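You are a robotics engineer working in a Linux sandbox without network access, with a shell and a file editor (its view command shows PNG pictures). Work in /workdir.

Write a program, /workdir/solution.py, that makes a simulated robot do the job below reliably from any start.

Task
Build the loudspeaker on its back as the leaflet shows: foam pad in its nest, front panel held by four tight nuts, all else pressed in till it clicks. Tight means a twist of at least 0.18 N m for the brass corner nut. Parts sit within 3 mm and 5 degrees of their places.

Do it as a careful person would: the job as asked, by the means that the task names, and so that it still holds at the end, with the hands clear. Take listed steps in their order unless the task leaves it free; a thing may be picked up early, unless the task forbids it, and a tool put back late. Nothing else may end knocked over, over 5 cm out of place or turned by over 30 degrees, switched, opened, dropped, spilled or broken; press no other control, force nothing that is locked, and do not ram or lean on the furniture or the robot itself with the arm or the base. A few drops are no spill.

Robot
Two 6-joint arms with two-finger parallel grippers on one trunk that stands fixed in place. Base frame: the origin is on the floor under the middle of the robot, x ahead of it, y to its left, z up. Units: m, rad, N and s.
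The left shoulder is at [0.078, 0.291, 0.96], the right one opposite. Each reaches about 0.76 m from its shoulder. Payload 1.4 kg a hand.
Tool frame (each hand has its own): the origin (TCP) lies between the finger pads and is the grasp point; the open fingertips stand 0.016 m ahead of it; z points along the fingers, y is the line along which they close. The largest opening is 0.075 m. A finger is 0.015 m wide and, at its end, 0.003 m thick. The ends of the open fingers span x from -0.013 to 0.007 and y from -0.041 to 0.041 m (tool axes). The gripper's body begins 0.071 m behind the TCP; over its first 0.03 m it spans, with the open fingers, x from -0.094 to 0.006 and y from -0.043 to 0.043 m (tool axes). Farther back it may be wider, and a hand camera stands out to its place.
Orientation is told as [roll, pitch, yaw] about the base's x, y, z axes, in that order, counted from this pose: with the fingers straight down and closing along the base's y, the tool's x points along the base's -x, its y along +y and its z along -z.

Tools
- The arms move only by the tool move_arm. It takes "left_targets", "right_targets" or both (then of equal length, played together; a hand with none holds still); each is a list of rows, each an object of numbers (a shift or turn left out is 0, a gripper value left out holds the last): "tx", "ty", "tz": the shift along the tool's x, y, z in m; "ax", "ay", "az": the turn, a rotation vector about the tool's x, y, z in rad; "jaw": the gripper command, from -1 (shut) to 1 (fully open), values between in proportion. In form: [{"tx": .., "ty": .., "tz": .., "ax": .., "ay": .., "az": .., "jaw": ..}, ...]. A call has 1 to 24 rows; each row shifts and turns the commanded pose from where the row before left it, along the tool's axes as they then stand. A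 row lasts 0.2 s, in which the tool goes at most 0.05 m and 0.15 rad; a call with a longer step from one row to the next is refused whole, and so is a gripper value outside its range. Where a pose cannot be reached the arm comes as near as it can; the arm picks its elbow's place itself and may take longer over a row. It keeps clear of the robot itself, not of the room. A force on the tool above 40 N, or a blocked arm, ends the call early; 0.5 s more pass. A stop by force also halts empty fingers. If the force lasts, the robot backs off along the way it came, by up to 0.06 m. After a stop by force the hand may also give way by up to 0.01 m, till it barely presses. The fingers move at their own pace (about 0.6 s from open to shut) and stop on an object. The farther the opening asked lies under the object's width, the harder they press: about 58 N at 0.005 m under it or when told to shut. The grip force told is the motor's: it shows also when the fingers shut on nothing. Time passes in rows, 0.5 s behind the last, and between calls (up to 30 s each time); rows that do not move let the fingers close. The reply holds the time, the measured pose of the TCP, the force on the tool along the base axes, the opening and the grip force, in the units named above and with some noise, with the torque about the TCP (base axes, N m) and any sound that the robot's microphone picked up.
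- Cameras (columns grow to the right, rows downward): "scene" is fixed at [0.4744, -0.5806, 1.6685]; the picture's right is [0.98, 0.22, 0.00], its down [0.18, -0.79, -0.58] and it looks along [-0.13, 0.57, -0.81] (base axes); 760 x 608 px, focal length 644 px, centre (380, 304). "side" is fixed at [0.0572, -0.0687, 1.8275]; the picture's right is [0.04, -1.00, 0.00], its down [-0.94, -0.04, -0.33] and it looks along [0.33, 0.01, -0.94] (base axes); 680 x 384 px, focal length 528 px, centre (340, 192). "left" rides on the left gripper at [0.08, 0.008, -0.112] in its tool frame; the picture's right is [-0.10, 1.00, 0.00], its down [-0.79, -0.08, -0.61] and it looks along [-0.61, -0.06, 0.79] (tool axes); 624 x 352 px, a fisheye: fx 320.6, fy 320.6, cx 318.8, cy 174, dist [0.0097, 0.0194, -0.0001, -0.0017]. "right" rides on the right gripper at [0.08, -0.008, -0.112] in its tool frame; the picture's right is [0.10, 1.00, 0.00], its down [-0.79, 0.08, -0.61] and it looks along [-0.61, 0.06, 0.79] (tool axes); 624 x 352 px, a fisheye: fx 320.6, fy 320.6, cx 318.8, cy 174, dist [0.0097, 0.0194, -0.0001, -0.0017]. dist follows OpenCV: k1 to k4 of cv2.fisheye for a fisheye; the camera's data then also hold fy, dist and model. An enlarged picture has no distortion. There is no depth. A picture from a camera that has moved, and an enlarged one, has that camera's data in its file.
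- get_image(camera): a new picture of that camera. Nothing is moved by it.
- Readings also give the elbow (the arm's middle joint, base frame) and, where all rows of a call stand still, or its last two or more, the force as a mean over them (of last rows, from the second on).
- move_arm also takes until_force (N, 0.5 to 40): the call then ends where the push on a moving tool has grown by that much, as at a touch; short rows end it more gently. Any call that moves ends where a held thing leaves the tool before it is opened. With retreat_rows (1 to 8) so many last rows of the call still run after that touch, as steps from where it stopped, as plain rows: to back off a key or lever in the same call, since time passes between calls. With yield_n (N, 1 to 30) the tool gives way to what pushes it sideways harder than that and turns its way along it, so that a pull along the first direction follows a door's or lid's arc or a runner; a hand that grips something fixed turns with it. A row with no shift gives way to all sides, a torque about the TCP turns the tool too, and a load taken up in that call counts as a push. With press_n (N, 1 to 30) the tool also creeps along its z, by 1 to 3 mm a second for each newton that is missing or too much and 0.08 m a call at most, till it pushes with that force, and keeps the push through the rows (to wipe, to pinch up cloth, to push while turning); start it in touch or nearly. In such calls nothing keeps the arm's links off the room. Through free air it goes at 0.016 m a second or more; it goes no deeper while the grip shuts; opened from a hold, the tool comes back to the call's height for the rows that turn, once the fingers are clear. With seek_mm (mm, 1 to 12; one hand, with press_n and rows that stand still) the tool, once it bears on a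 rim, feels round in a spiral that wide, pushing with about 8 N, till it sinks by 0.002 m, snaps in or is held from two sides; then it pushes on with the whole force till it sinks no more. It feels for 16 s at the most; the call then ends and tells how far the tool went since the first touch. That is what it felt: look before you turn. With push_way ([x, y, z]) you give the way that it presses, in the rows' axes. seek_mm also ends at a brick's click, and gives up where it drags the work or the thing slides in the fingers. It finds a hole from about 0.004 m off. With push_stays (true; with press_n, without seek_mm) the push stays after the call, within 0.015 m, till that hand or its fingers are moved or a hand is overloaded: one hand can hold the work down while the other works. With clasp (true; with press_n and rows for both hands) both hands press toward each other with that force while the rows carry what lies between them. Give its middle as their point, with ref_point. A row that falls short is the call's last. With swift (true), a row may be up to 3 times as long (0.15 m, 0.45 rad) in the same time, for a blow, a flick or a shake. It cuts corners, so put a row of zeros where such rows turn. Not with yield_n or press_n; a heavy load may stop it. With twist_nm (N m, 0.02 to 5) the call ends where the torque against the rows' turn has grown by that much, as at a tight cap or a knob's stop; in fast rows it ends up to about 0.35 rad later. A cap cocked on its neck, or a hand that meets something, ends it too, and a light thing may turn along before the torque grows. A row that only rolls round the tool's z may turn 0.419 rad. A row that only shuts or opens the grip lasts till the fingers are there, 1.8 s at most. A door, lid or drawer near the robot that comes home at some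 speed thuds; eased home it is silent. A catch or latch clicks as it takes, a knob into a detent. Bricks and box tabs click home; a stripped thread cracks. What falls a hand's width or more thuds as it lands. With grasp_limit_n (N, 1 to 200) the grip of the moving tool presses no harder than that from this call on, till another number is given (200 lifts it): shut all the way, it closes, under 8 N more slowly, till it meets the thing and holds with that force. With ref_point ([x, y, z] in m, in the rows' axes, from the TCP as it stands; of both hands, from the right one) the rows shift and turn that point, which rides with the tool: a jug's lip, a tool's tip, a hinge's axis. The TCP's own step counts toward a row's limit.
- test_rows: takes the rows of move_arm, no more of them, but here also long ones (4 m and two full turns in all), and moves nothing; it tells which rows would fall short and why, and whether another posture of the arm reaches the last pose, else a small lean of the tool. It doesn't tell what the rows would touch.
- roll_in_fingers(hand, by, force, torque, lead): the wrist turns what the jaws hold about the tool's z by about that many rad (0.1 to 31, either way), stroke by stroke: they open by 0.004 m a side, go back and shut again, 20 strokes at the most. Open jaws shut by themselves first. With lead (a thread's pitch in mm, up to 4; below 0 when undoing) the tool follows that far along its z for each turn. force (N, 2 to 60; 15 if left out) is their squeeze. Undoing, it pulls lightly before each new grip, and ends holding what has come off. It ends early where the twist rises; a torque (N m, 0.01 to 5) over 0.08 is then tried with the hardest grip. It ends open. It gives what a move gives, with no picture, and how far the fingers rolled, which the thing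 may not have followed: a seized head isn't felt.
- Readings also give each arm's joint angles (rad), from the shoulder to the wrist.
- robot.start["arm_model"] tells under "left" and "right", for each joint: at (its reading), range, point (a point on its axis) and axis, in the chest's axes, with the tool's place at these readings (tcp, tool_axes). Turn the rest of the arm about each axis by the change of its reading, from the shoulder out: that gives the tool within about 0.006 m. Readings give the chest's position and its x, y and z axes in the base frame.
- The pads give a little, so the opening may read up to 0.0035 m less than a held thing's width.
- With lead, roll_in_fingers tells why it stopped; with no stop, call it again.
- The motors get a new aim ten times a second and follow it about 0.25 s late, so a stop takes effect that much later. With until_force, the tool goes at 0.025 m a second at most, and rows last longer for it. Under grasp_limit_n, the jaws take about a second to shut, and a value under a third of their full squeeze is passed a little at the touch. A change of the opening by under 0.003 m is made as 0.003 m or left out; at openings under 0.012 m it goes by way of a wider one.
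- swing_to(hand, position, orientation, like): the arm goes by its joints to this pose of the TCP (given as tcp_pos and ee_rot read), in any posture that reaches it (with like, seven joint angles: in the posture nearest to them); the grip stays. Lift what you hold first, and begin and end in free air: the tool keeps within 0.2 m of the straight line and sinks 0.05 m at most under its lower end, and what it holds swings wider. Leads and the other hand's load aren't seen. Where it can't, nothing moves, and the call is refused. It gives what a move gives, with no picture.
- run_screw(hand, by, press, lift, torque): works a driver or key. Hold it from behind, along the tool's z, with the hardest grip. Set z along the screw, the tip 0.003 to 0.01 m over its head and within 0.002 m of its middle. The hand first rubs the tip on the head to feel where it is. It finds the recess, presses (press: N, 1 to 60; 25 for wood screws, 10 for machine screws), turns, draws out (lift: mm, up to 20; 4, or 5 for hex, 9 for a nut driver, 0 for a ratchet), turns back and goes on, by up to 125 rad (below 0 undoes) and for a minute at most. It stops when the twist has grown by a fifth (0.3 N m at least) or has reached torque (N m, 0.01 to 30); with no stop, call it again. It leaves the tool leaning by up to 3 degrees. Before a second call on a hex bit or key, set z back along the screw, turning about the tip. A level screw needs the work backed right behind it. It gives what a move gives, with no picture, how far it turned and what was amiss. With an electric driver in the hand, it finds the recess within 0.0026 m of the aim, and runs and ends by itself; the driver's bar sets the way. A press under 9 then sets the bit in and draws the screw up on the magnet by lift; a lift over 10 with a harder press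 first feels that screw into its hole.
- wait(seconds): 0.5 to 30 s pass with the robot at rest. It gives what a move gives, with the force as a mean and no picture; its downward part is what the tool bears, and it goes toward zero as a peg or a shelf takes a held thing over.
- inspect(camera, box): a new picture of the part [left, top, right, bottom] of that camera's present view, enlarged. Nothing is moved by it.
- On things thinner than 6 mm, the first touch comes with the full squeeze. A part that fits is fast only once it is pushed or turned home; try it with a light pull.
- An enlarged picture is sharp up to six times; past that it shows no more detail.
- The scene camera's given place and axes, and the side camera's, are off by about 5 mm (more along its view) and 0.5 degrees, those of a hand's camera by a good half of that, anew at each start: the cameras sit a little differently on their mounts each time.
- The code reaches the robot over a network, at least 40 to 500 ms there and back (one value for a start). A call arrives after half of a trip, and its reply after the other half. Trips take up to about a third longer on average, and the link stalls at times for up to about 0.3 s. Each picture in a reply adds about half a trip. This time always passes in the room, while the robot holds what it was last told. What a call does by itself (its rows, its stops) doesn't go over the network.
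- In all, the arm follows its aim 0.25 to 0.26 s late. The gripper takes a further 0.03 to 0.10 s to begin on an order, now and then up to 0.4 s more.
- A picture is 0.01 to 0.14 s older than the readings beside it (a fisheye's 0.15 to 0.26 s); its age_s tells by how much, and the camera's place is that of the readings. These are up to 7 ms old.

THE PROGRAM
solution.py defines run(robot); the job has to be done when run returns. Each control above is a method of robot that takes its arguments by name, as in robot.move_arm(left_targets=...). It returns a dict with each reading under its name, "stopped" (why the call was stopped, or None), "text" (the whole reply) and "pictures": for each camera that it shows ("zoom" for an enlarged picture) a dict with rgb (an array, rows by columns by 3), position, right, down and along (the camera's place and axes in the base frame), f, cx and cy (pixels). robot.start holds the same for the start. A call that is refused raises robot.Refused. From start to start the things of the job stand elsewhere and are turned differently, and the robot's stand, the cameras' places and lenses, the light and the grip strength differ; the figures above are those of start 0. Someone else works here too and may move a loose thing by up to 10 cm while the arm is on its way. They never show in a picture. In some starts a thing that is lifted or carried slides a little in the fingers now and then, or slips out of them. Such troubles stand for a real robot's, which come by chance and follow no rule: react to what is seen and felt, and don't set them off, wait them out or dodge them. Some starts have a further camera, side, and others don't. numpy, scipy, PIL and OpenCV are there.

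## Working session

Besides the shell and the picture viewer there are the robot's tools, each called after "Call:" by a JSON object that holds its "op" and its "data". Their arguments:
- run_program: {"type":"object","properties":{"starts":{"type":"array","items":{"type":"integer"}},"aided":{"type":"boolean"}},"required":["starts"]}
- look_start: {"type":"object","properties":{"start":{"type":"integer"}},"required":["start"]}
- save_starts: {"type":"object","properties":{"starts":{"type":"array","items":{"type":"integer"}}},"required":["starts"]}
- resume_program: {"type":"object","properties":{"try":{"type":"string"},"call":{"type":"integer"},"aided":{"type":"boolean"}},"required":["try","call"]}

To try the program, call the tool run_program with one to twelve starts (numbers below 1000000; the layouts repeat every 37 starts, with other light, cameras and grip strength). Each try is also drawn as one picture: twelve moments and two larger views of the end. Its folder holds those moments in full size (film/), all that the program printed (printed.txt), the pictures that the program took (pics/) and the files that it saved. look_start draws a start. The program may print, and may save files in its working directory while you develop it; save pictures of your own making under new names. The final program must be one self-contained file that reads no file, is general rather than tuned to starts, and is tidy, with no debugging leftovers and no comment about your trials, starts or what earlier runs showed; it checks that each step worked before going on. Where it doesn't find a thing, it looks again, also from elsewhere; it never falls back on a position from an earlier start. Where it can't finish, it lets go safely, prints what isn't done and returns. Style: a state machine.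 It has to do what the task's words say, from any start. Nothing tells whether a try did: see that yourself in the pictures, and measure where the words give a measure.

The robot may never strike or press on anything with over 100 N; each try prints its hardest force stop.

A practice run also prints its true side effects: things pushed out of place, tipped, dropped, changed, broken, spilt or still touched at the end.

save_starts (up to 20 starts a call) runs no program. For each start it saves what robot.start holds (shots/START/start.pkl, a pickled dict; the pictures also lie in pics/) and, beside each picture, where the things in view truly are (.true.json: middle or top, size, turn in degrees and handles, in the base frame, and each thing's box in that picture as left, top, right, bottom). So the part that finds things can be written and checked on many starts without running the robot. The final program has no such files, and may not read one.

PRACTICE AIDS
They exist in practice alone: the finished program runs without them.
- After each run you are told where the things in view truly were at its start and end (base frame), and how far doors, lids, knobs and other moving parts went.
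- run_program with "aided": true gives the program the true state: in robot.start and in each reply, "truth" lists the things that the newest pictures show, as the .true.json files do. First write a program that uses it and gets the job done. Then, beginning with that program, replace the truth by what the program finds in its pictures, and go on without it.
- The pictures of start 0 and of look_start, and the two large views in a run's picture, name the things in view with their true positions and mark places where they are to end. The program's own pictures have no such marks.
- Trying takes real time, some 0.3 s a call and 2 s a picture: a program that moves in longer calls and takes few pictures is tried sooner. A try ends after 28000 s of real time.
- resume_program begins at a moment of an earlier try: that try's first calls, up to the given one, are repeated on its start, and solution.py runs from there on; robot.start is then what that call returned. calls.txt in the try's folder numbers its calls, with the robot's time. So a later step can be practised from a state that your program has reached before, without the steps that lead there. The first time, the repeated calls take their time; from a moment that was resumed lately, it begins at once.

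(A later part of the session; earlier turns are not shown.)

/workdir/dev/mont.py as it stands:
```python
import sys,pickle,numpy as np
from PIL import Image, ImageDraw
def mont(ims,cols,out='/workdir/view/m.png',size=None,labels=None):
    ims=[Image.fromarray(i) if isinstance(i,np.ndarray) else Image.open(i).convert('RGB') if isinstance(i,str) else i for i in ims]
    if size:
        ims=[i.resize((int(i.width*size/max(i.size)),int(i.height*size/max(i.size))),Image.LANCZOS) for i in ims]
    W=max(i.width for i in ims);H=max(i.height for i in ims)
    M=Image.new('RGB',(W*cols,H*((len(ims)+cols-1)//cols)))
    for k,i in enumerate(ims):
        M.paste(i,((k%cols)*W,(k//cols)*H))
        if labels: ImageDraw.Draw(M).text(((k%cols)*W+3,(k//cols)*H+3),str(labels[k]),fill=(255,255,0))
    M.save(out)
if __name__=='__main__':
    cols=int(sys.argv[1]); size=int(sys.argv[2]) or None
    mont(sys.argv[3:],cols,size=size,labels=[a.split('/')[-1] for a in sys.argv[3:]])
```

Call:
{"op": "run_program", "data": {"starts": [27,28,29,30,31,32,33,34,35,36], "aided": false}}

```text
start 27: the program ran to its end; ended at 2102 s after 1046 calls; force stops 0; side effects: none; picture: runs/056_start27/film.png
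truly, at the start (base frame, m): yellow foam pad middle [0.451, 0.319, 0.784], turned -90.0 degrees; cream front panel middle [0.376, 0.172, 0.789], turned -90.0 degrees; green crossover board middle [0.355, 0.358, 0.785], turned -77.0 degrees; blue capacitor middle [0.523, 0.37, 0.779], turned -12.0 degrees; brass corner nut middle [0.25, -0.135, 0.776], turned -41.0 degrees; brass corner nut middle [0.271, -0.194, 0.776], turned -90.0 degrees; brass corner nut middle [0.271, -0.252, 0.776], turned -90.0 degrees; brass corner nut middle [0.271, -0.31, 0.776], turned -90.0 degrees; woofer middle [0.456, -0.166, 0.803], turned -90.0 degrees; silver trim ring middle [0.456, -0.306, 0.775], turned -90.0 degrees; tweeter middle [0.312, -0.119, 0.786], turned -7.0 degrees; grey port tube middle [0.348, -0.221, 0.79], turned -90.0 degrees; grey port tube middle [0.346, -0.323, 0.784], turned 157.0 degrees; speaker cabinet middle [0.376, -0.006, 0.823], turned -90.0 degrees; speaker work board middle [0.376, -0.006, 0.773], turned -90.0 degrees; loudspeaker leaflet middle [0.628, -0.1, 0.893], turned -90.0 degrees
truly, at the end (base frame, m): yellow foam pad middle [0.332, -0.008, 0.794], turned -90.0 degrees; cream front panel middle [0.378, -0.008, 0.86], turned -91.0 degrees; green crossover board middle [0.43, -0.009, 0.795], turned -91.0 degrees; blue capacitor middle [0.43, -0.028, 0.801], turned 42.0 degrees; brass corner nut middle [0.28, -0.065, 0.87], turned 144.0 degrees; brass corner nut middle [0.476, 0.047, 0.87], turned -163.0 degrees; brass corner nut middle [0.282, 0.049, 0.87], turned -26.0 degrees; brass corner nut middle [0.474, -0.067, 0.87], turned -31.0 degrees; woofer middle [0.342, -0.008, 0.856], turned 90.0 degrees; silver trim ring middle [0.342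, -0.008, 0.873], turned -30.0 degrees; tweeter middle [0.448, -0.009, 0.865], turned -23.0 degrees; grey port tube middle [0.414, -0.052, 0.855], turned 116.0 degrees; grey port tube middle [0.415, 0.036, 0.855], turned -143.0 degrees; lighter trigger middle [0.516, 0.655, 0.788], slid to -0.0 (shut 0.0, open 0.003); candle lighter middle [0.513, 0.641, 0.772], turned -100.0 degrees; coffee pot middle [0.57, -0.413, 0.805], turned 90.0 degrees
truly, parts that move: lighter trigger slides from 0 (shut) to 3 (open) mm: -0 at the start, -0 to -0 on the way, -0 at the end
The loudspeaker is built.

start 28: the program ran to its end; ended at 2185 s after 1075 calls; force stops 0; side effects: none; picture: runs/056_start28/film.png
truly, at the start (base frame, m): yellow foam pad middle [0.401, 0.269, 0.784], turned -90.0 degrees; cream front panel middle [0.326, 0.122, 0.789], turned -90.0 degrees; green crossover board middle [0.244, 0.263, 0.785], turned 25.0 degrees; blue capacitor middle [0.376, 0.225, 0.779], turned -15.0 degrees; brass corner nut middle [0.189, -0.178, 0.776], turned -101.0 degrees; brass corner nut middle [0.221, -0.244, 0.776], turned -90.0 degrees; brass corner nut middle [0.221, -0.302, 0.776], turned -90.0 degrees; brass corner nut middle [0.206, -0.329, 0.776], turned 30.0 degrees; woofer middle [0.402, -0.182, 0.803], turned 94.0 degrees; silver trim ring middle [0.406, -0.356, 0.775], turned -90.0 degrees; tweeter middle [0.259, -0.456, 0.775], turned -166.0 degrees; grey port tube middle [0.254, -0.343, 0.785], turned 134.0 degrees; grey port tube middle [0.422, -0.494, 0.773], turned 105.0 degrees; speaker cabinet middle [0.326, -0.056, 0.823], turned -90.0 degrees; loudspeaker leaflet middle [0.578, -0.15, 0.893], turned -90.0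 degrees; speaker work board middle [0.326, -0.056, 0.773], turned -90.0 degrees
truly, at the end (base frame, m): yellow foam pad middle [0.278, -0.054, 0.794], turned -91.0 degrees; cream front panel middle [0.324, -0.055, 0.86], turned -91.0 degrees; green crossover board middle [0.377, -0.056, 0.795], turned -91.0 degrees; blue capacitor middle [0.376, -0.075, 0.801], turned 58.0 degrees; brass corner nut middle [0.226, -0.109, 0.87], turned 29.0 degrees; brass corner nut middle [0.423, 0.0, 0.87], turned 99.0 degrees; brass corner nut middle [0.229, 0.005, 0.87], turned 10.0 degrees; brass corner nut middle [0.42, -0.114, 0.87], turned 171.0 degrees; woofer middle [0.288, -0.054, 0.856], turned -43.0 degrees; silver trim ring middle [0.288, -0.054, 0.873], turned -30.0 degrees; tweeter middle [0.394, -0.057, 0.865], turned 73.0 degrees; grey port tube middle [0.36, -0.1, 0.855], turned -100.0 degrees; grey port tube middle [0.362, -0.012, 0.855], turned 51.0 degrees; lighter trigger middle [0.466, 0.605, 0.788], slid to -0.0 (shut 0.0, open 0.003); candle lighter middle [0.463, 0.591, 0.772], turned -100.0 degrees; coffee pot middle [0.52, -0.463, 0.805], turned 90.0 degrees
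truly, parts that move: lighter trigger slides from 0 (shut) to 3 (open) mm: -0 at the start, -0 to -0 on the way, -0 at the end; coffee mill crank turns from 0 (shut) to 360 (open) degrees: 0 at the start, 0 to 0 on the way, 0 at the end; music box lid turns from 0 (shut) to 100 (open) degrees: -0 at the start, -0 to -0 on the way, -0 at the end
nut: the fingers missed the nut
The loudspeaker is built.

start 29: the program ran to its end; ended at 2108 s after 1109 calls; force stops 0; side effects: none; picture: runs/056_start29/film.png
truly, at the start (base frame, m): yellow foam pad middle [0.451, 0.319, 0.784], turned -90.0 degrees; cream front panel middle [0.376, 0.172, 0.789], turned -90.0 degrees; green crossover board middle [0.256, 0.374, 0.785], turned 62.0 degrees; blue capacitor middle [0.274, 0.286, 0.779], turned -50.0 degrees; brass corner nut middle [0.248, -0.131, 0.776], turned 112.0 degrees; brass corner nut middle [0.271, -0.194, 0.776], turned -90.0 degrees; brass corner nut middle [0.271, -0.252, 0.776], turned -90.0 degrees; brass corner nut middle [0.245, -0.305, 0.776], turned -30.0 degrees; woofer middle [0.456, -0.166, 0.803], turned -90.0 degrees; silver trim ring middle [0.456, -0.306, 0.775], turned -90.0 degrees; tweeter middle [0.327, -0.334, 0.786], turned 164.0 degrees; grey port tube middle [0.217, 0.072, 0.78], turned 163.0 degrees; grey port tube middle [0.472, -0.445, 0.773], turned -54.0 degrees; speaker cabinet middle [0.376, -0.006, 0.823], turned -90.0 degrees; speaker work board middle [0.376, -0.006, 0.773], turned -90.0 degrees; loudspeaker leaflet middle [0.628, -0.1, 0.893], turned -90.0 degrees
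truly, at the end (base frame, m): yellow foam pad middle [0.331, -0.001, 0.794], turned -93.0 degrees; cream front panel middle [0.377, -0.003, 0.86], turned -93.0 degrees; green crossover board middle [0.429, -0.005, 0.795], turned -92.0 degrees; blue capacitor middle [0.428, -0.024, 0.801], turned 42.0 degrees; brass corner nut middle [0.278, -0.056, 0.87], turned -78.0 degrees; brass corner nut middle [0.476, 0.05, 0.87], turned -56.0 degrees; brass corner nut middle [0.282, 0.058, 0.87], turned -49.0 degrees; brass corner nut middle [0.472, -0.064, 0.87], turned -150.0 degrees; woofer middle [0.341, -0.001, 0.856], turned -62.0 degrees; silver trim ring middle [0.341, -0.001, 0.873], turned -31.0 degrees; tweeter middle [0.447, -0.006, 0.865], turned -169.0 degrees; grey port tube middle [0.416, 0.039, 0.855], turned 169.0 degrees; grey port tube middle [0.412, -0.048, 0.855], turned 22.0 degrees; lighter trigger middle [0.516, 0.655, 0.788], slid to -0.0 (shut 0.0, open 0.003); candle lighter middle [0.513, 0.641, 0.772], turned -100.0 degrees; coffee pot middle [0.57, -0.413, 0.805], turned 90.0 degrees
truly, parts that move: lighter trigger slides from 0 (shut) to 3 (open) mm: -0 at the start, -0 to -0 on the way, -0 at the end; coffee mill crank turns from 0 (shut) to 360 (open) degrees: 0 at the start, 0 to 0 on the way, 0 at the end; music box lid turns from 0 (shut) to 100 (open) degrees: -0 at the start, -0 to -0 on the way, -0 at the end
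The loudspeaker is built.

start 30: the program ran to its end; ended at 2171 s after 1201 calls; force stops 0; side effects: none; picture: runs/056_start30/film.png
truly, at the start (base frame, m): yellow foam pad middle [0.551, 0.369, 0.784], turned -90.0 degrees; cream front panel middle [0.476, 0.222, 0.789], turned -90.0 degrees; green crossover board middle [0.359, 0.365, 0.785], turned -144.0 degrees; blue capacitor middle [0.459, 0.334, 0.779], turned -65.0 degrees; brass corner nut middle [0.351, -0.061, 0.776], turned 179.0 degrees; brass corner nut middle [0.371, -0.144, 0.776], turned -90.0 degrees; brass corner nut middle [0.371, -0.202, 0.776], turned -90.0 degrees; brass corner nut middle [0.371, -0.26, 0.776], turned -90.0 degrees; woofer middle [0.556, -0.116, 0.803], turned -90.0 degrees; silver trim ring middle [0.556, -0.256, 0.775], turned -90.0 degrees; tweeter middle [0.421, -0.248, 0.786], turned 166.0 degrees; grey port tube middle [0.333, -0.304, 0.785], turned -92.0 degrees; grey port tube middle [0.517, -0.335, 0.783], turned -94.0 degrees; speaker cabinet middle [0.476, 0.044, 0.823], turned -90.0 degrees; speaker work board middle [0.476, 0.044, 0.773], turned -90.0 degrees
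truly, at the end (base frame, m): yellow foam pad middle [0.433, 0.042, 0.794], turned -90.0 degrees; cream front panel middle [0.478, 0.042, 0.86], turned -90.0 degrees; green crossover board middle [0.531, 0.041, 0.795], turned -90.0 degrees; blue capacitor middle [0.531, 0.022, 0.801], turned 38.0 degrees; brass corner nut middle [0.382, -0.016, 0.87], turned -180.0 degrees; brass corner nut middle [0.576, 0.099, 0.87], turned -100.0 degrees; brass corner nut middle [0.382, 0.098, 0.87], turned -49.0 degrees; brass corner nut middle [0.576, -0.015, 0.87], turned -69.0 degrees; woofer middle [0.442, 0.042, 0.856], turned -60.0 degrees; silver trim ring middle [0.442, 0.042, 0.873], turned -45.0 degrees; tweeter middle [0.548, 0.042, 0.865], turned -164.0 degrees; grey port tube middle [0.515, 0.086, 0.855], turned -38.0 degrees; grey port tube middle [0.515, -0.002, 0.855], turned -96.0 degrees
truly, parts that move: lighter trigger slides from 0 (shut) to 3 (open) mm: -0 at the start, -0 to -0 on the way, -0 at the end; music box lid turns from 0 (shut) to 100 (open) degrees: -0 at the start, -0 to -0 on the way, -0 at the end
The loudspeaker is built.

start 31: the program ran to its end; ended at 1826 s after 1012 calls; force stops 0; side effects: none; picture: runs/056_start31/film.png
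truly, at the start (base frame, m): yellow foam pad middle [0.37, 0.237, 0.784], turned -23.0 degrees; cream front panel middle [0.326, 0.072, 0.789], turned -90.0 degrees; green crossover board middle [0.219, 0.265, 0.785], turned 95.0 degrees; blue capacitor middle [0.311, 0.258, 0.779], turned -75.0 degrees; brass corner nut middle [0.221, -0.236, 0.776], turned -90.0 degrees; brass corner nut middle [0.221, -0.294, 0.776], turned -90.0 degrees; brass corner nut middle [0.218, -0.35, 0.776], turned -114.0 degrees; brass corner nut middle [0.221, -0.41, 0.776], turned -90.0 degrees; woofer middle [0.406, -0.266, 0.803], turned -90.0 degrees; silver trim ring middle [0.406, -0.406, 0.775], turned -90.0 degrees; tweeter middle [0.298, -0.246, 0.786], turned -90.0 degrees; grey port tube middle [0.27, -0.316, 0.784], turned 135.0 degrees; grey port tube middle [0.363, -0.476, 0.783], turned -174.0 degrees; speaker cabinet middle [0.326, -0.106, 0.823], turned -90.0 degrees; speaker work board middle [0.326, -0.106, 0.773], turned -90.0 degrees; loudspeaker leaflet middle [0.578, -0.2, 0.893], turned -90.0 degrees
truly, at the end (base frame, m): yellow foam pad middle [0.281, -0.103, 0.794], turned 89.0 degrees; cream front panel middle [0.324, -0.103, 0.86], turned -91.0 degrees; green crossover board middle [0.377, -0.104, 0.795], turned -91.0 degrees; blue capacitor middle [0.376, -0.123, 0.801], turned 29.0 degrees; brass corner nut middle [0.227, -0.159, 0.87], turned 42.0 degrees; brass corner nut middle [0.422, -0.047, 0.87], turned -149.0 degrees; brass corner nut middle [0.228, -0.045, 0.87], turned 156.0 degrees; brass corner nut middle [0.421, -0.161, 0.87], turned 139.0 degrees; woofer middle [0.288, -0.102, 0.856], turned -61.0 degrees; silver trim ring middle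 [0.288, -0.102, 0.873], turned -16.0 degrees; tweeter middle [0.394, -0.104, 0.865], turned -90.0 degrees; grey port tube middle [0.36, -0.147, 0.855], turned -38.0 degrees; grey port tube middle [0.362, -0.059, 0.855], turned -109.0 degrees; lighter trigger middle [0.466, 0.555, 0.788], slid to -0.0 (shut 0.0, open 0.003); candle lighter middle [0.463, 0.541, 0.772], turned -100.0 degrees; coffee pot middle [0.52, -0.513, 0.805], turned 90.0 degrees
truly, parts that move: lighter trigger slides from 0 (shut) to 3 (open) mm: -0 at the start, -0 to -0 on the way, -0 at the end
The loudspeaker is built.

start 32: the program ran to its end; ended at 786 s after 371 calls; force stops 0; side effects: none; picture: runs/056_start32/film.png
truly, at the start (base frame, m): yellow foam pad middle [0.551, 0.419, 0.784], turned -90.0 degrees; cream front panel middle [0.476, 0.272, 0.789], turned -90.0 degrees; green crossover board middle [0.415, 0.446, 0.785], turned -2.0 degrees; blue capacitor middle [0.649, 0.438, 0.768], turned -87.0 degrees; brass corner nut middle [0.343, -0.004, 0.776], turned 73.0 degrees; brass corner nut middle [0.371, -0.094, 0.776], turned -90.0 degrees; brass corner nut middle [0.343, -0.129, 0.776], turned 104.0 degrees; brass corner nut middle [0.371, -0.21, 0.776], turned -90.0 degrees; woofer middle [0.546, -0.036, 0.803], turned 7.0 degrees; silver trim ring middle [0.556, -0.206, 0.775], turned -90.0 degrees; tweeter middle [0.404, -0.017, 0.786], turned -134.0 degrees; grey port tube middle [0.413, -0.312, 0.773], turned -94.0 degrees; grey port tube middle [0.51, -0.307, 0.774], turned 11.0 degrees; speaker cabinet middle [0.476, 0.094, 0.823], turned -90.0 degrees; speaker work board middle [0.476, 0.094, 0.773], turned -90.0 degrees
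truly, at the end (base frame, m): yellow foam pad middle [0.386, 0.404, 0.784], turned -90.0 degrees; cream front panel middle [0.475, 0.272, 0.789], turned -90.0 degrees; green crossover board middle [0.467, 0.094, 0.795], turned -90.0 degrees; blue capacitor middle [0.731, 0.456, 0.768], turned -168.0 degrees; brass corner nut middle [0.343, -0.004, 0.776], turned 73.0 degrees; brass corner nut middle [0.371, -0.094, 0.776], turned -90.0 degrees; brass corner nut middle [0.343, -0.129, 0.776], turned 104.0 degrees; brass corner nut middle [0.371, -0.21, 0.776], turned -90.0 degrees; woofer middle [0.546, -0.036, 0.803], turned 7.0 degrees; silver trim ring middle [0.556, -0.206, 0.775], turned -90.0 degrees; tweeter middle [0.404, -0.017, 0.786], turned -134.0 degrees; grey port tube middle [0.413, -0.312, 0.773], turned -94.0 degrees; grey port tube middle [0.505, -0.308, 0.773], turned 10.0 degrees
truly, parts that move: lighter trigger slides from 0 (shut) to 3 (open) mm: -0 at the start, -0 to -0 on the way, -0 at the end
Not done: capacitor, foam, panel, nut, nut, nut, nut, tube, tube, tweeter, woofer, ring (no way to take the capacitor to its place)

start 33: the program ran to its end; ended at 2103 s after 1140 calls; force stops 0; side effects: none; picture: runs/056_start33/film.png
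truly, at the start (base frame, m): yellow foam pad middle [0.551, 0.269, 0.784], turned -90.0 degrees; cream front panel middle [0.476, 0.122, 0.789], turned -90.0 degrees; green crossover board middle [0.337, 0.258, 0.785], turned -40.0 degrees; blue capacitor middle [0.462, 0.323, 0.779], turned 163.0 degrees; brass corner nut middle [0.367, -0.165, 0.776], turned 157.0 degrees; brass corner nut middle [0.371, -0.244, 0.776], turned -90.0 degrees; brass corner nut middle [0.371, -0.302, 0.776], turned -90.0 degrees; brass corner nut middle [0.37, -0.349, 0.776], turned -96.0 degrees; woofer middle [0.556, -0.216, 0.803], turned -90.0 degrees; silver trim ring middle [0.556, -0.356, 0.775], turned -90.0 degrees; tweeter middle [0.435, -0.223, 0.786], turned 130.0 degrees; grey port tube middle [0.32, -0.457, 0.773], turned -150.0 degrees; grey port tube middle [0.483, -0.467, 0.773], turned -95.0 degrees; speaker cabinet middle [0.476, -0.056, 0.823], turned -90.0 degrees; speaker work board middle [0.476, -0.056, 0.773], turned -90.0 degrees
truly, at the end (base frame, m): yellow foam pad middle [0.435, -0.056, 0.794], turned -94.0 degrees; cream front panel middle [0.478, -0.057, 0.86], turned -94.0 degrees; green crossover board middle [0.53, -0.06, 0.795], turned -93.0 degrees; blue capacitor middle [0.529, -0.079, 0.801], turned 56.0 degrees; brass corner nut middle [0.378, -0.108, 0.87], turned 145.0 degrees; brass corner nut middle [0.579, -0.006, 0.87], turned -77.0 degrees; brass corner nut middle [0.385, 0.005, 0.87], turned 123.0 degrees; brass corner nut middle [0.572, -0.12, 0.87], turned 71.0 degrees; woofer middle [0.442, -0.055, 0.856], turned 161.0 degrees; silver trim ring middle [0.442, -0.055, 0.873], turned -82.0 degrees; tweeter middle [0.548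, -0.062, 0.865], turned 140.0 degrees; grey port tube middle [0.512, -0.103, 0.855], turned 4.0 degrees; grey port tube middle [0.518, -0.015, 0.855], turned -80.0 degrees
truly, parts that move: lighter trigger slides from 0 (shut) to 3 (open) mm: -0 at the start, -0 to -0 on the way, -0 at the end; music box lid turns from 0 (shut) to 100 (open) degrees: -0 at the start, -0 to -0 on the way, -0 at the end
nut: stopped in row 2 (left hand): the held thing left the tool; the commanded pose is now the measured one
The loudspeaker is built.

start 34: the program ran to its end; ended at 2236 s after 1123 calls; force stops 0; side effects: none; picture: runs/056_start34/film.png
truly, at the start (base frame, m): yellow foam pad middle [0.551, 0.269, 0.784], turned -90.0 degrees; cream front panel middle [0.476, 0.122, 0.789], turned -90.0 degrees; green crossover board middle [0.371, 0.312, 0.785], turned -145.0 degrees; blue capacitor middle [0.445, 0.232, 0.779], turned -3.0 degrees; brass corner nut middle [0.371, -0.186, 0.776], turned -90.0 degrees; brass corner nut middle [0.373, -0.213, 0.776], turned -163.0 degrees; brass corner nut middle [0.371, -0.302, 0.776], turned -90.0 degrees; brass corner nut middle [0.371, -0.36, 0.776], turned -90.0 degrees; woofer middle [0.556, -0.216, 0.803], turned -90.0 degrees; silver trim ring middle [0.556, -0.356, 0.775], turned -90.0 degrees; tweeter middle [0.405, -0.279, 0.786], turned -94.0 degrees; grey port tube middle [0.401, -0.372, 0.785], turned 29.0 degrees; grey port tube middle [0.451, -0.398, 0.785], turned -30.0 degrees; speaker cabinet middle [0.476, -0.056, 0.823], turned -90.0 degrees; speaker work board middle [0.476, -0.056, 0.773], turned -90.0 degrees
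truly, at the end (base frame, m): yellow foam pad middle [0.425, -0.055, 0.794], turned -96.0 degrees; cream front panel middle [0.471, -0.059, 0.86], turned -95.0 degrees; green crossover board middle [0.523, -0.064, 0.795], turned -95.0 degrees; brass corner nut middle [0.369, -0.108, 0.87], turned 113.0 degrees; brass corner nut middle [0.573, -0.011, 0.87], turned -143.0 degrees; brass corner nut middle [0.379, 0.006, 0.87], turned 24.0 degrees; brass corner nut middle [0.563, -0.125, 0.87], turned -48.0 degrees; woofer middle [0.435, -0.056, 0.856], turned 160.0 degrees; silver trim ring middle [0.435, -0.056, 0.873], turned -82.0 degrees; tweeter middle [0.541, -0.065, 0.865], turned 127.0 degrees; grey port tube middle [0.504, -0.106, 0.855], turned 169.0 degrees; grey port tube middle [0.512, -0.018, 0.855], turned -41.0 degrees
truly, parts that move: lighter trigger slides from 0 (shut) to 3 (open) mm: -0 at the start, -0 to -0 on the way, -0 at the end
The loudspeaker is built.

start 35: the program ran to its end; ended at 2322 s after 1163 calls; force stops 0; side effects: none; picture: runs/056_start35/film.png
truly, at the start (base frame, m): yellow foam pad middle [0.551, 0.419, 0.784], turned -90.0 degrees; cream front panel middle [0.476, 0.272, 0.789], turned -90.0 degrees; green crossover board middle [0.397, 0.475, 0.786], turned -30.0 degrees; blue capacitor middle [0.432, 0.405, 0.779], turned 45.0 degrees; brass corner nut middle [0.371, -0.036, 0.776], turned -90.0 degrees; brass corner nut middle [0.371, -0.094, 0.776], turned -90.0 degrees; brass corner nut middle [0.368, -0.152, 0.776], turned -106.0 degrees; brass corner nut middle [0.371, -0.21, 0.776], turned -90.0 degrees; woofer middle [0.556, -0.066, 0.803], turned -90.0 degrees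; silver trim ring middle [0.556, -0.206, 0.775], turned -90.0 degrees; tweeter middle [0.448, -0.046, 0.786], turned -90.0 degrees; grey port tube middle [0.448, -0.121, 0.79], turned -90.0 degrees; grey port tube middle [0.315, -0.245, 0.779], turned 149.0 degrees; speaker cabinet middle [0.476, 0.094, 0.823], turned -90.0 degrees; speaker work board middle [0.476, 0.094, 0.773], turned -90.0 degrees
truly, at the end (base frame, m): yellow foam pad middle [0.432, 0.1, 0.794], turned -88.0 degrees; cream front panel middle [0.479, 0.103, 0.86], turned -88.0 degrees; green crossover board middle [0.531, 0.105, 0.795], turned -88.0 degrees; blue capacitor middle [0.531, 0.086, 0.801], turned 33.0 degrees; brass corner nut middle [0.384, 0.043, 0.87], turned -89.0 degrees; brass corner nut middle [0.574, 0.163, 0.87], turned -63.0 degrees; brass corner nut middle [0.38, 0.156, 0.87], turned -89.0 degrees; brass corner nut middle [0.578, 0.049, 0.87], turned -53.0 degrees; woofer middle [0.443, 0.102, 0.856], turned -74.0 degrees; silver trim ring middle [0.443, 0.102, 0.873], turned -88.0 degrees; tweeter middle [0.548, 0.105, 0.865], turned 137.0 degrees; grey port tube middle [0.517, 0.06, 0.855], turned -67.0 degrees; grey port tube middle [0.514, 0.148, 0.855], turned 174.0 degrees
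truly, parts that move: lighter trigger slides from 0 (shut) to 3 (open) mm: -0 at the start, -0 to -0 on the way, -0 at the end; music box lid turns from 0 (shut) to 100 (open) degrees: -0 at the start, -0 to -0 on the way, -0 at the end
ring: stopped in row 5 (right hand): the held thing left the tool; the commanded pose is now the measured one
The loudspeaker is built.

start 36: the program ran to its end; ended at 2363 s after 1192 calls; force stops 0; side effects: none; picture: runs/056_start36/film.png
truly, at the start (base frame, m): yellow foam pad middle [0.551, 0.419, 0.784], turned -90.0 degrees; cream front panel middle [0.476, 0.272, 0.789], turned -90.0 degrees; green crossover board middle [0.376, 0.419, 0.785], turned -90.0 degrees; blue capacitor middle [0.443, 0.47, 0.779], turned -154.0 degrees; brass corner nut middle [0.371, -0.036, 0.776], turned -90.0 degrees; brass corner nut middle [0.371, -0.094, 0.776], turned -90.0 degrees; brass corner nut middle [0.371, -0.152, 0.776], turned -90.0 degrees; brass corner nut middle [0.358, -0.208, 0.776], turned 36.0 degrees; woofer middle [0.538, -0.042, 0.803], turned -166.0 degrees; silver trim ring middle [0.556, -0.206, 0.775], turned -90.0 degrees; tweeter middle [0.373, -0.303, 0.775], turned 30.0 degrees; grey port tube middle [0.457, -0.333, 0.773], turned -115.0 degrees; grey port tube middle [0.414, -0.083, 0.785], turned 46.0 degrees; speaker cabinet middle [0.476, 0.094, 0.823], turned -90.0 degrees; speaker work board middle [0.476, 0.094, 0.773], turned -90.0 degrees; coffee pot middle [0.67, -0.313, 0.805], turned 90.0 degrees
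truly, at the end (base frame, m): yellow foam pad middle [0.443, 0.089, 0.794], turned -91.0 degrees; cream front panel middle [0.486, 0.09, 0.86], turned -91.0 degrees; green crossover board middle [0.539, 0.088, 0.795], turned -91.0 degrees; blue capacitor middle [0.538, 0.069, 0.801], turned 72.0 degrees; brass corner nut middle [0.388, 0.034, 0.87], turned -94.0 degrees; brass corner nut middle [0.585, 0.144, 0.87], turned -75.0 degrees; brass corner nut middle [0.391, 0.148, 0.87], turned 66.0 degrees; brass corner nut middle [0.582, 0.03, 0.87], turned 75.0 degrees; woofer middle [0.45, 0.091, 0.856], turned -153.0 degrees; silver trim ring middle [0.45, 0.091, 0.873], turned -49.0 degrees; tweeter middle [0.556, 0.089, 0.865], turned 73.0 degrees; grey port tube middle [0.524, 0.133, 0.855], turned 22.0 degrees; grey port tube middle [0.522, 0.045, 0.855], turned -97.0 degrees
truly, parts that move: lighter trigger slides from 0 (shut) to 3 (open) mm: -0 at the start, -0 to -0 on the way, -0 at the end; music box lid turns from 0 (shut) to 100 (open) degrees: -0 at the start, -0 to -0 on the way, -0 at the end
The loudspeaker is built.
```

View /workdir/runs/056_start32/film.png

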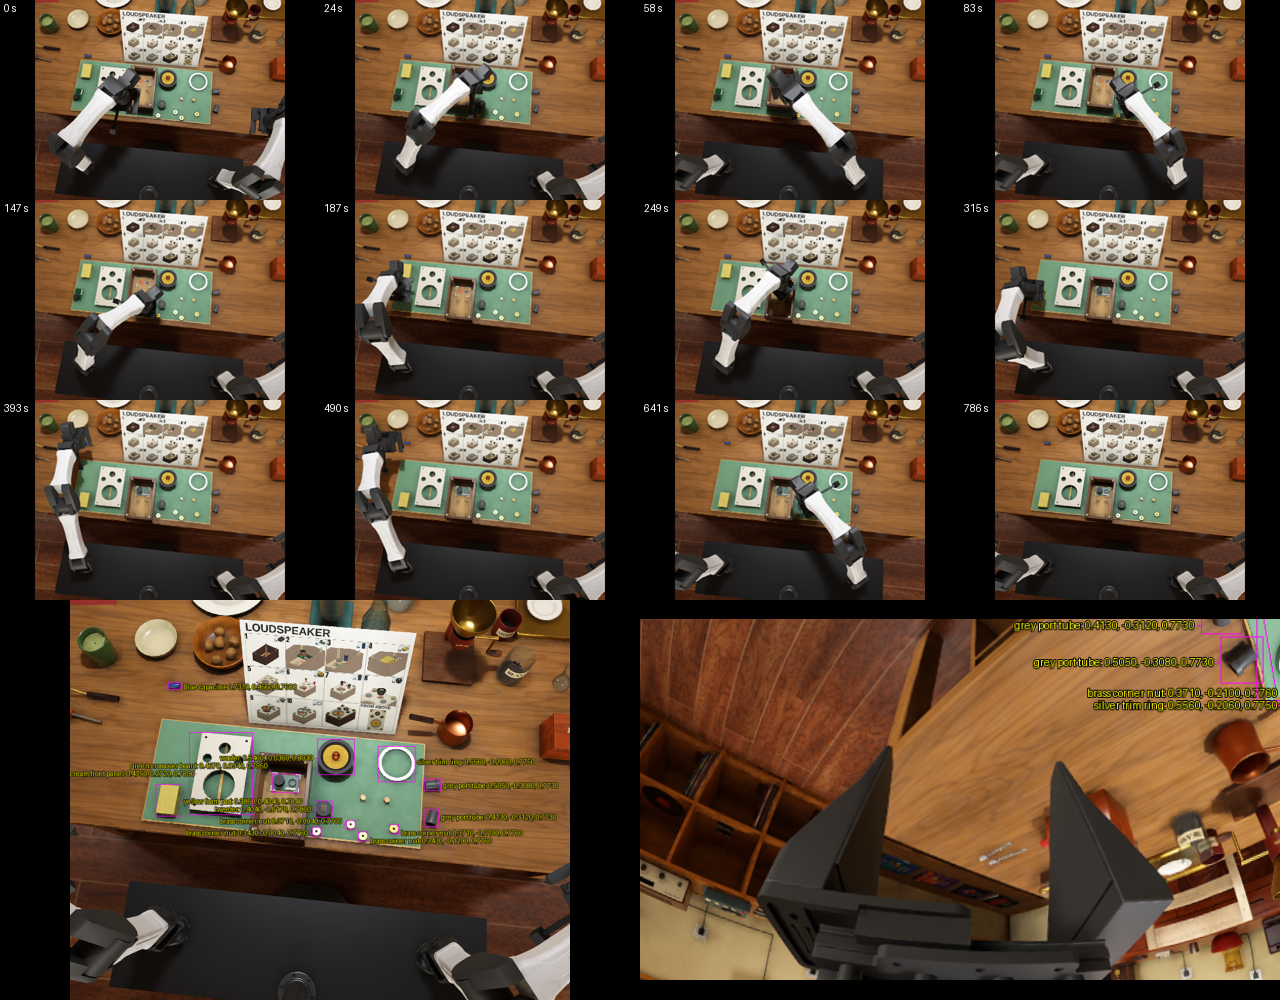

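```bash
cd /workdir && ls runs/056_start32 runs/056_start32/film; ls runs/056_start32/pics | wc -l; ls runs/056_start32/pics | grep png | tr '\n' ' '; head -c 1500 runs/056_start32/calls.txt; sed -n 45,198p src/70_builder.py
```

```text
runs/056_start32:
calls.txt
film
film.png
pics
printed.txt
solution.py

runs/056_start32/film:
00_0s.png
01_24s.png
02_58s.png
03_83s.png
04_147s.png
05_187s.png
06_249s.png
07_315s.png
08_393s.png
09_490s.png
10_641s.png
11_786s.png
324
000_left.png 000_right.png 000_scene.png 000_side.png 006_scene.png 007_side.png 010_zoom.png 012_zoom.png 015_zoom.png 017_zoom.png 020_zoom.png 022_zoom.png 025_zoom.png 028_zoom.png 030_zoom.png 035_zoom.png 037_zoom.png 042_zoom.png 048_zoom.png 050_zoom.png 053_zoom.png 055_zoom.png 058_zoom.png 060_zoom.png 063_zoom.png 064_zoom.png 065_zoom.png 066_zoom.png 067_zoom.png 068_zoom.png 071_zoom.png 090_zoom.png 093_zoom.png 097_zoom.png 102_zoom.png 108_zoom.png 114_zoom.png 115_zoom.png 117_zoom.png 118_zoom.png 142_zoom.png 147_zoom.png 151_zoom.png 156_zoom.png 161_zoom.png 180_zoom.png 184_zoom.png 189_zoom.png 191_zoom.png 193_zoom.png 198_zoom.png 202_zoom.png 204_zoom.png 205_zoom.png 206_zoom.png 207_zoom.png 208_zoom.png 209_zoom.png 212_zoom.png 214_zoom.png 216_zoom.png 218_zoom.png 220_zoom.png 223_zoom.png 225_zoom.png 227_zoom.png 229_zoom.png 232_zoom.png 234_zoom.png 236_zoom.png 238_zoom.png 240_zoom.png 242_zoom.png 245_zoom.png 247_zoom.png 249_zoom.png 252_zoom.png 254_zoom.png 256_zoom.png 257_zoom.png 258_zoom.png 259_zoom.png 260_zoom.png 261_zoom.png 263_zoom.png 265_zoom.png 267_zoom.png 270_zoom.png 272_zoom.png 274_zoom.png 276_zoom.png 278_zoom.png 280_zoom.png 284_zoom.png 286_zoom.png 288_zoom.png 290_zoom.png 292_zoom.png 294_zoom.png 296_zoom.png 298_zoom.png 300_zoom.png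 303_zoom.png 304_zoom.png 305_zoom.png 306_zoom.png 307_zoom.png 308_zoom.png 310_zoom.png 312_zoom.png 314_zoom.png 316_zoom.png 318_zoom.png 320_zoom.png 323_zoom.png 325_zoom.png 327_zoom.png 330_zoom.png 332_zoom.png 334_zoom.png 336_zoom.png 338_zoom.png 341_zoom.png 343_zoom.png 345_zoom.png 347_zoom.png 349_zoom.png 350_zoom.png 351_zoom.png 352_zoom.png 353_zoom.png 354_zoom.png 356_zoom.png 358_zoom.png 360_zoom.png 363_zoom.png 367_zoom.png 369_zoom.png 371_zoom.png 373_zoom.png 375_zoom.png 378_zoom.png 380_zoom.png 383_zoom.png 385_zoom.png 387_zoom.png 389_zoom.png 391_zoom.png 393_zoom.png 395_zoom.png 397_zoom.png 398_zoom.png 399_zoom.png 400_zoom.png 401_zoom.png 402_zoom.png 405_zoom.png 407_zoom.png 409_zoom.png 411_zoom.png 413_zoom.png 415_zoom.png 1 1.0 s swing_to
2 4.6 s move_arm
3 5.8 s swing_to
4 8.7 s move_arm
5 9.2 s get_image
6 9.9 s get_image
7 18.0 s move_arm
8 18.4 s inspect
9 21.2 s move_arm
10 21.6 s inspect
11 24.1 s move_arm
12 24.6 s inspect
13 27.5 s move_arm
14 27.9 s inspect
15 31.3 s move_arm
16 31.7 s inspect
17 34.6 s move_arm
18 35.0 s inspect
19 38.5 s move_arm
20 39.0 s inspect
21 44.1 s move_arm
22 44.6 s inspect
23 47.1 s move_arm
24 47.5 s inspect
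25 52.4 s move_arm
26 57.8 s move_arm
27 58.3 s inspect
28 60.8 s move_arm
29 61.3 s inspect
30 63.6 s move_arm
31 65.8 s move_arm
32 68.1 s move_arm
33 68.6 s inspect
34 70.9 s move_arm
35 73.5 s move_arm
36 75.8 s move_arm
37 76.3 s inspect
38 79.0 s move_arm
39 79.5 s inspect
40 83.0 s move_arm
41 83.4 s inspect
42 86.9 s move_arm
43 87.4 s inspect
44 91.8 s move_arm
45 92.2 s inspect
46 94.7 s move_arm
47 95.2 s inspect
48 98.8 s move_arm
49 99.3 s inspect
50 100.0 s inspect
51 100.7 s inspect
52 101.5 s inspect
53 102.2 s inspect
54 102.9 s inspect
55 138.3 s move_arm
56 138.8 s inspect
57 141.6 s move_arm
58 143.6 s move_arm
59 145.1 s move_arm
60 146.7 s move_arm
61 148.3 s move_arm
62 149.9 s move_arm
63 151.5 s move_arm
64 152.8 s move_arm
65 154.2 s move_arm
66 155.6 s move_arm
67 157.2 s move_arm
68 158.5 s move_arm
69 160.5 s move_arm
70 162.2 s move_arm
71 164.6 s move_arm
72 165.1 s inspect
73 167.6 s move_arm
74 173.1 s move_arm
75 173.6 s inspect
76 179.4 s move_arm
77 181.8 s move_arm
78 182.2 s inspect
79 187.1 s move_arm
80 189.7 s    @property
    def height(self):
        """How far the part is above its seat."""
        return (self.thing.T - self.seat)[2, 3]

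    @property
    def off_axis(self):
        return np.linalg.norm((self.thing.middle - self.seat[:3, 3])[:2])

    @property
    def clicked(self):
        return self.thing.kind.clicks and self.step.at_seat and self.bench.link.latched

    def run(self, state=State.SURVEY):
        while state is not State.DONE:
            try:
                state = self.enter(state)
            except Exception as trouble:
                self.trouble, state = trouble, State.RECOVER
                self.step.troubles += 1

    def enter(self, state):
        if self.steps:
            self.step.states += 1
            if self.step.states > MAX_STATES or self.step.troubles > MAX_TROUBLES:
                state = State.FINISH
        if state is not State.RECOVER:
            self.state = state
        return getattr(self, state.name.lower())()

    def survey(self):
        """Finds the board, learns where the hands truly are, and finds the parts."""
        self.bench.find_board()
        views = self.bench.calibrate()
        self.bench.find_trunk(views)
        self.bench.take_stock(views + self.bench.tiles(), [step.name for step in self.steps])
        self.surveyed = True
        return State.CHOOSE

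    def choose(self):
        """Takes up the leaflet's next step with the handiest part for it; first stands up a tube that could roll off."""
        if not self.steps:
            return State.FINISH
        for thing in self.scene.loose("tube"):
            if self.rescues < 3 and thing.T[2, 2] < 0.9 and (thing.middle - self.scene.board[:3, 3])[0] < -BRINK:
                self.rescues += 1
                return self.put_aside(thing)
        if self.step.slides < 3 and self.slide_wanted().any():
            blockers = in_the_way(self.scene, self.slide_wanted())
            if not blockers:
                return State.SLIDE
            if self.step.name in ("nut", "woofer"):
                self.step.slides += 1
                return self.put_aside(blockers[0])
        things = self.scene.loose(self.step.name)
        if not things:
            return State.SEARCH
        self.thing = min(things, key=lambda thing: thing.failures + np.linalg.norm(thing.middle - self.seat[:3, 3]))
        self.aside = False
        return State.LOOK

    def put_aside(self, thing):
        self.thing, self.aside = thing, True
        return State.LOOK

    def slide_wanted(self):
        """The cabinet is drawn near for the fine work, and goes back while a finger still fits into the woofer's hole.

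        It gives way to a part that cannot be taken from before it.
        """
        scene, along, least = self.scene, self.scene.cabinet.T[:3, 0], 0.03
        goal = scene.board[:3, 3] if self.step.name == "woofer" else berth(scene, self.bench.arms)
        if any(thing.failures and scene.hemmed_in(thing) for thing in scene.loose(self.step.name)):
            goal, least = moved(scene.board, 0.03 * X), 0.012
        length = along @ (goal - scene.cabinet.T[:3, 3])
        return along * length * (abs(length) > least and self.step.name != "ring")

    def slide(self):
        """Sets the fingers astride the cabinet's near end and drags it along."""
        bench, scene, move, planned = self.bench, self.scene, self.slide_wanted(), self.scene.cabinet.T
        self.step.slides += 1
        arm, stand, slack = plan_slide(scene, bench.arms, move)
        bench.travel(arm, shift(0, 0, PICK_LIFT) @ stand.T, stand.opening)
        T = bench.sight_cabinet(arm, stand.T[:3, 3]) @ inv(planned) @ stand.T
        arm.arrive(T)
        start, way, end, force = scene.cabinet.T, unit(move), slack + np.linalg.norm(move), 2.0
        riders = [thing for thing in scene.things if scene.aboard(thing)]
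        for length in np.r_[np.arange(slack, end, 0.008), end, end]:
            force = arm.haul(shift(length * way) @ T, way, force)
            gone = way * max((arm.T - T)[:3, 3] @ way - slack, 0)
            scene.move_assembly(shift(gone) @ start)
        for thing in riders:
            thing.T = shift(gone) @ thing.T
        arm.relax()
        arm.glide(shift(gone) @ T, pace=0.3)
        arm.rise(PICK_LIFT)
        bench.sight_cabinet(arm, arm.T[:3, 3])
        return State.CHOOSE

    def search(self):
        """Looks what has gone where: round the place of the last trouble, and next time all over the table."""
        bench, step = self.bench, self.step
        step.searches += 1
        if step.last_seen is not None and step.searches % 3:
            views = bench.views_round(step.last_seen)
        else:
            views = [view for arm in bench.arms for view in bench.outlooks(arm)]
            step.troubles += 2
            if step.searches > 4:
                bench.mirages.clear()
        step.last_seen = None
        bench.take_stock(views + bench.tiles(), [step.name for step in self.steps])
        return State.CHOOSE

    def look(self):
        """Finds how the part lies; of the capacitor also which end is the silver one."""
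        bench, thing = self.bench, self.thing
        bench.review_cabinet()
        doubtful = thing.misses > 2 or thing.failures > 5
        if doubtful or not (bench.examine(thing) or bench.examine(thing, unit(Z + np.cross(Z, bench.arm.T[:3, 0])))):
            self.scene.things.remove(thing)
            bench.mirages.append((thing.kind, thing.middle))
            self.step.last_seen = thing.middle
            return State.SEARCH
        if thing.kind.name == "capacitor":
            near = thing.T[:3, 2] * np.sign(thing.T[:3, 2] @ (bench.arm.chain.base - thing.middle))
            for end in (near, -near):
                if abs(thing.up) < 0.7:
                    with suppress(NoWay):
                        bench.sight_resting(bench.face(thing, unit(end + 0.5 * Z)), thing)
        on_stud = thing.kind.name == self.step.name == "nut" and self.off_axis < 0.004 and self.height < FREE_THREAD + 0.003
        return State.STANCE if on_stud and self.scene.panel.seated else State.PLAN

    def plan(self):
        """Plans the part's next move. If there is none, another part is tried, or a neighbour is put aside."""
        thing = self.thing
        self.step.deliveries, self.step.presses, self.step.at_seat = 0, 0, False
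        if thing.up < 0:
            thing.flip()
        sunk = (self.scene.dropped(thing.kind, thing.T) - thing.T)[2, 3]
        thing.T = shift(0, 0, sunk * (0 < sunk < 0.004)) @ thing.T
        try:
            self.move, self.final = plan_move(self.scene, self.bench.arms, thing, None if self.aside else self.seat)
        except NoWay as trouble:
            thing.failures += 1
            self.trouble, self.step.troubles = trouble, self.step.troubles + 1
            near = [other for other in self.scene.things if not other.seated and other.failures < thing.failures
                    and other is not self.scene.panel and np.linalg.norm(other.middle - thing.middle) < other.kind.reach + 0.07]
            if self.aside or not near or any(other.failures < thing.failures for other in self.scene.loose(self.step.name)):
                return State.CHOOSE
            return self.put_aside(min(near, key=lambda other: np.linalg.norm(other.middle - thing.middle)))
        return State.PICK

    def pick(self):
```

```bash
cd /workdir && python3 dev/mont.py 4 380 runs/056_start32/pics/{000_scene,147_zoom,151_zoom,156_zoom,161_zoom,180_zoom,184_zoom,189_zoom,191_zoom,193_zoom,198_zoom,202_zoom,212_zoom,214_zoom,216_zoom,218_zoom}.png; sed -n 120,190p runs/056_start32/calls.txt | tr '\n' ';'
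```

```text
120 264.1 s move_arm;121 264.6 s inspect;122 266.9 s move_arm;123 270.5 s move_arm;124 272.8 s move_arm;125 273.3 s inspect;126 283.0 s move_arm;127 286.7 s move_arm;128 289.1 s move_arm;129 289.6 s inspect;130 292.3 s move_arm;131 296.3 s move_arm;132 298.7 s move_arm;133 299.1 s inspect;134 301.4 s move_arm;135 303.2 s move_arm;136 304.9 s move_arm;137 307.9 s move_arm;138 310.3 s move_arm;139 312.4 s move_arm;140 314.9 s move_arm;141 317.3 s move_arm;142 319.1 s move_arm;143 321.3 s move_arm;144 322.8 s move_arm;145 324.2 s move_arm;146 326.6 s move_arm;147 328.6 s move_arm;148 331.0 s move_arm;149 333.4 s move_arm;150 333.8 s inspect;151 336.3 s move_arm;152 338.7 s move_arm;153 341.1 s move_arm;154 341.5 s inspect;155 351.0 s move_arm;156 353.8 s move_arm;157 356.1 s move_arm;158 356.6 s inspect;159 358.9 s move_arm;160 359.4 s inspect;161 362.1 s move_arm;162 362.6 s inspect;163 365.0 s move_arm;164 367.9 s move_arm;165 370.3 s move_arm;166 370.8 s inspect;167 373.0 s move_arm;168 375.8 s move_arm;169 378.2 s move_arm;170 378.6 s inspect;171 382.9 s move_arm;172 383.4 s inspect;173 384.2 s inspect;174 384.9 s inspect;175 385.8 s inspect;176 386.5 s inspect;177 387.2 s inspect;178 392.5 s move_arm;179 393.0 s inspect;180 395.4 s move_arm;181 395.8 s inspect;182 398.5 s move_arm;183 399.0 s inspect;184 408.2 s move_arm;185 408.7 s inspect;186 411.1 s move_arm;187 411.5 s inspect;188 414.2 s move_arm;189 414.7 s inspect;190 423.8 s move_arm;
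```

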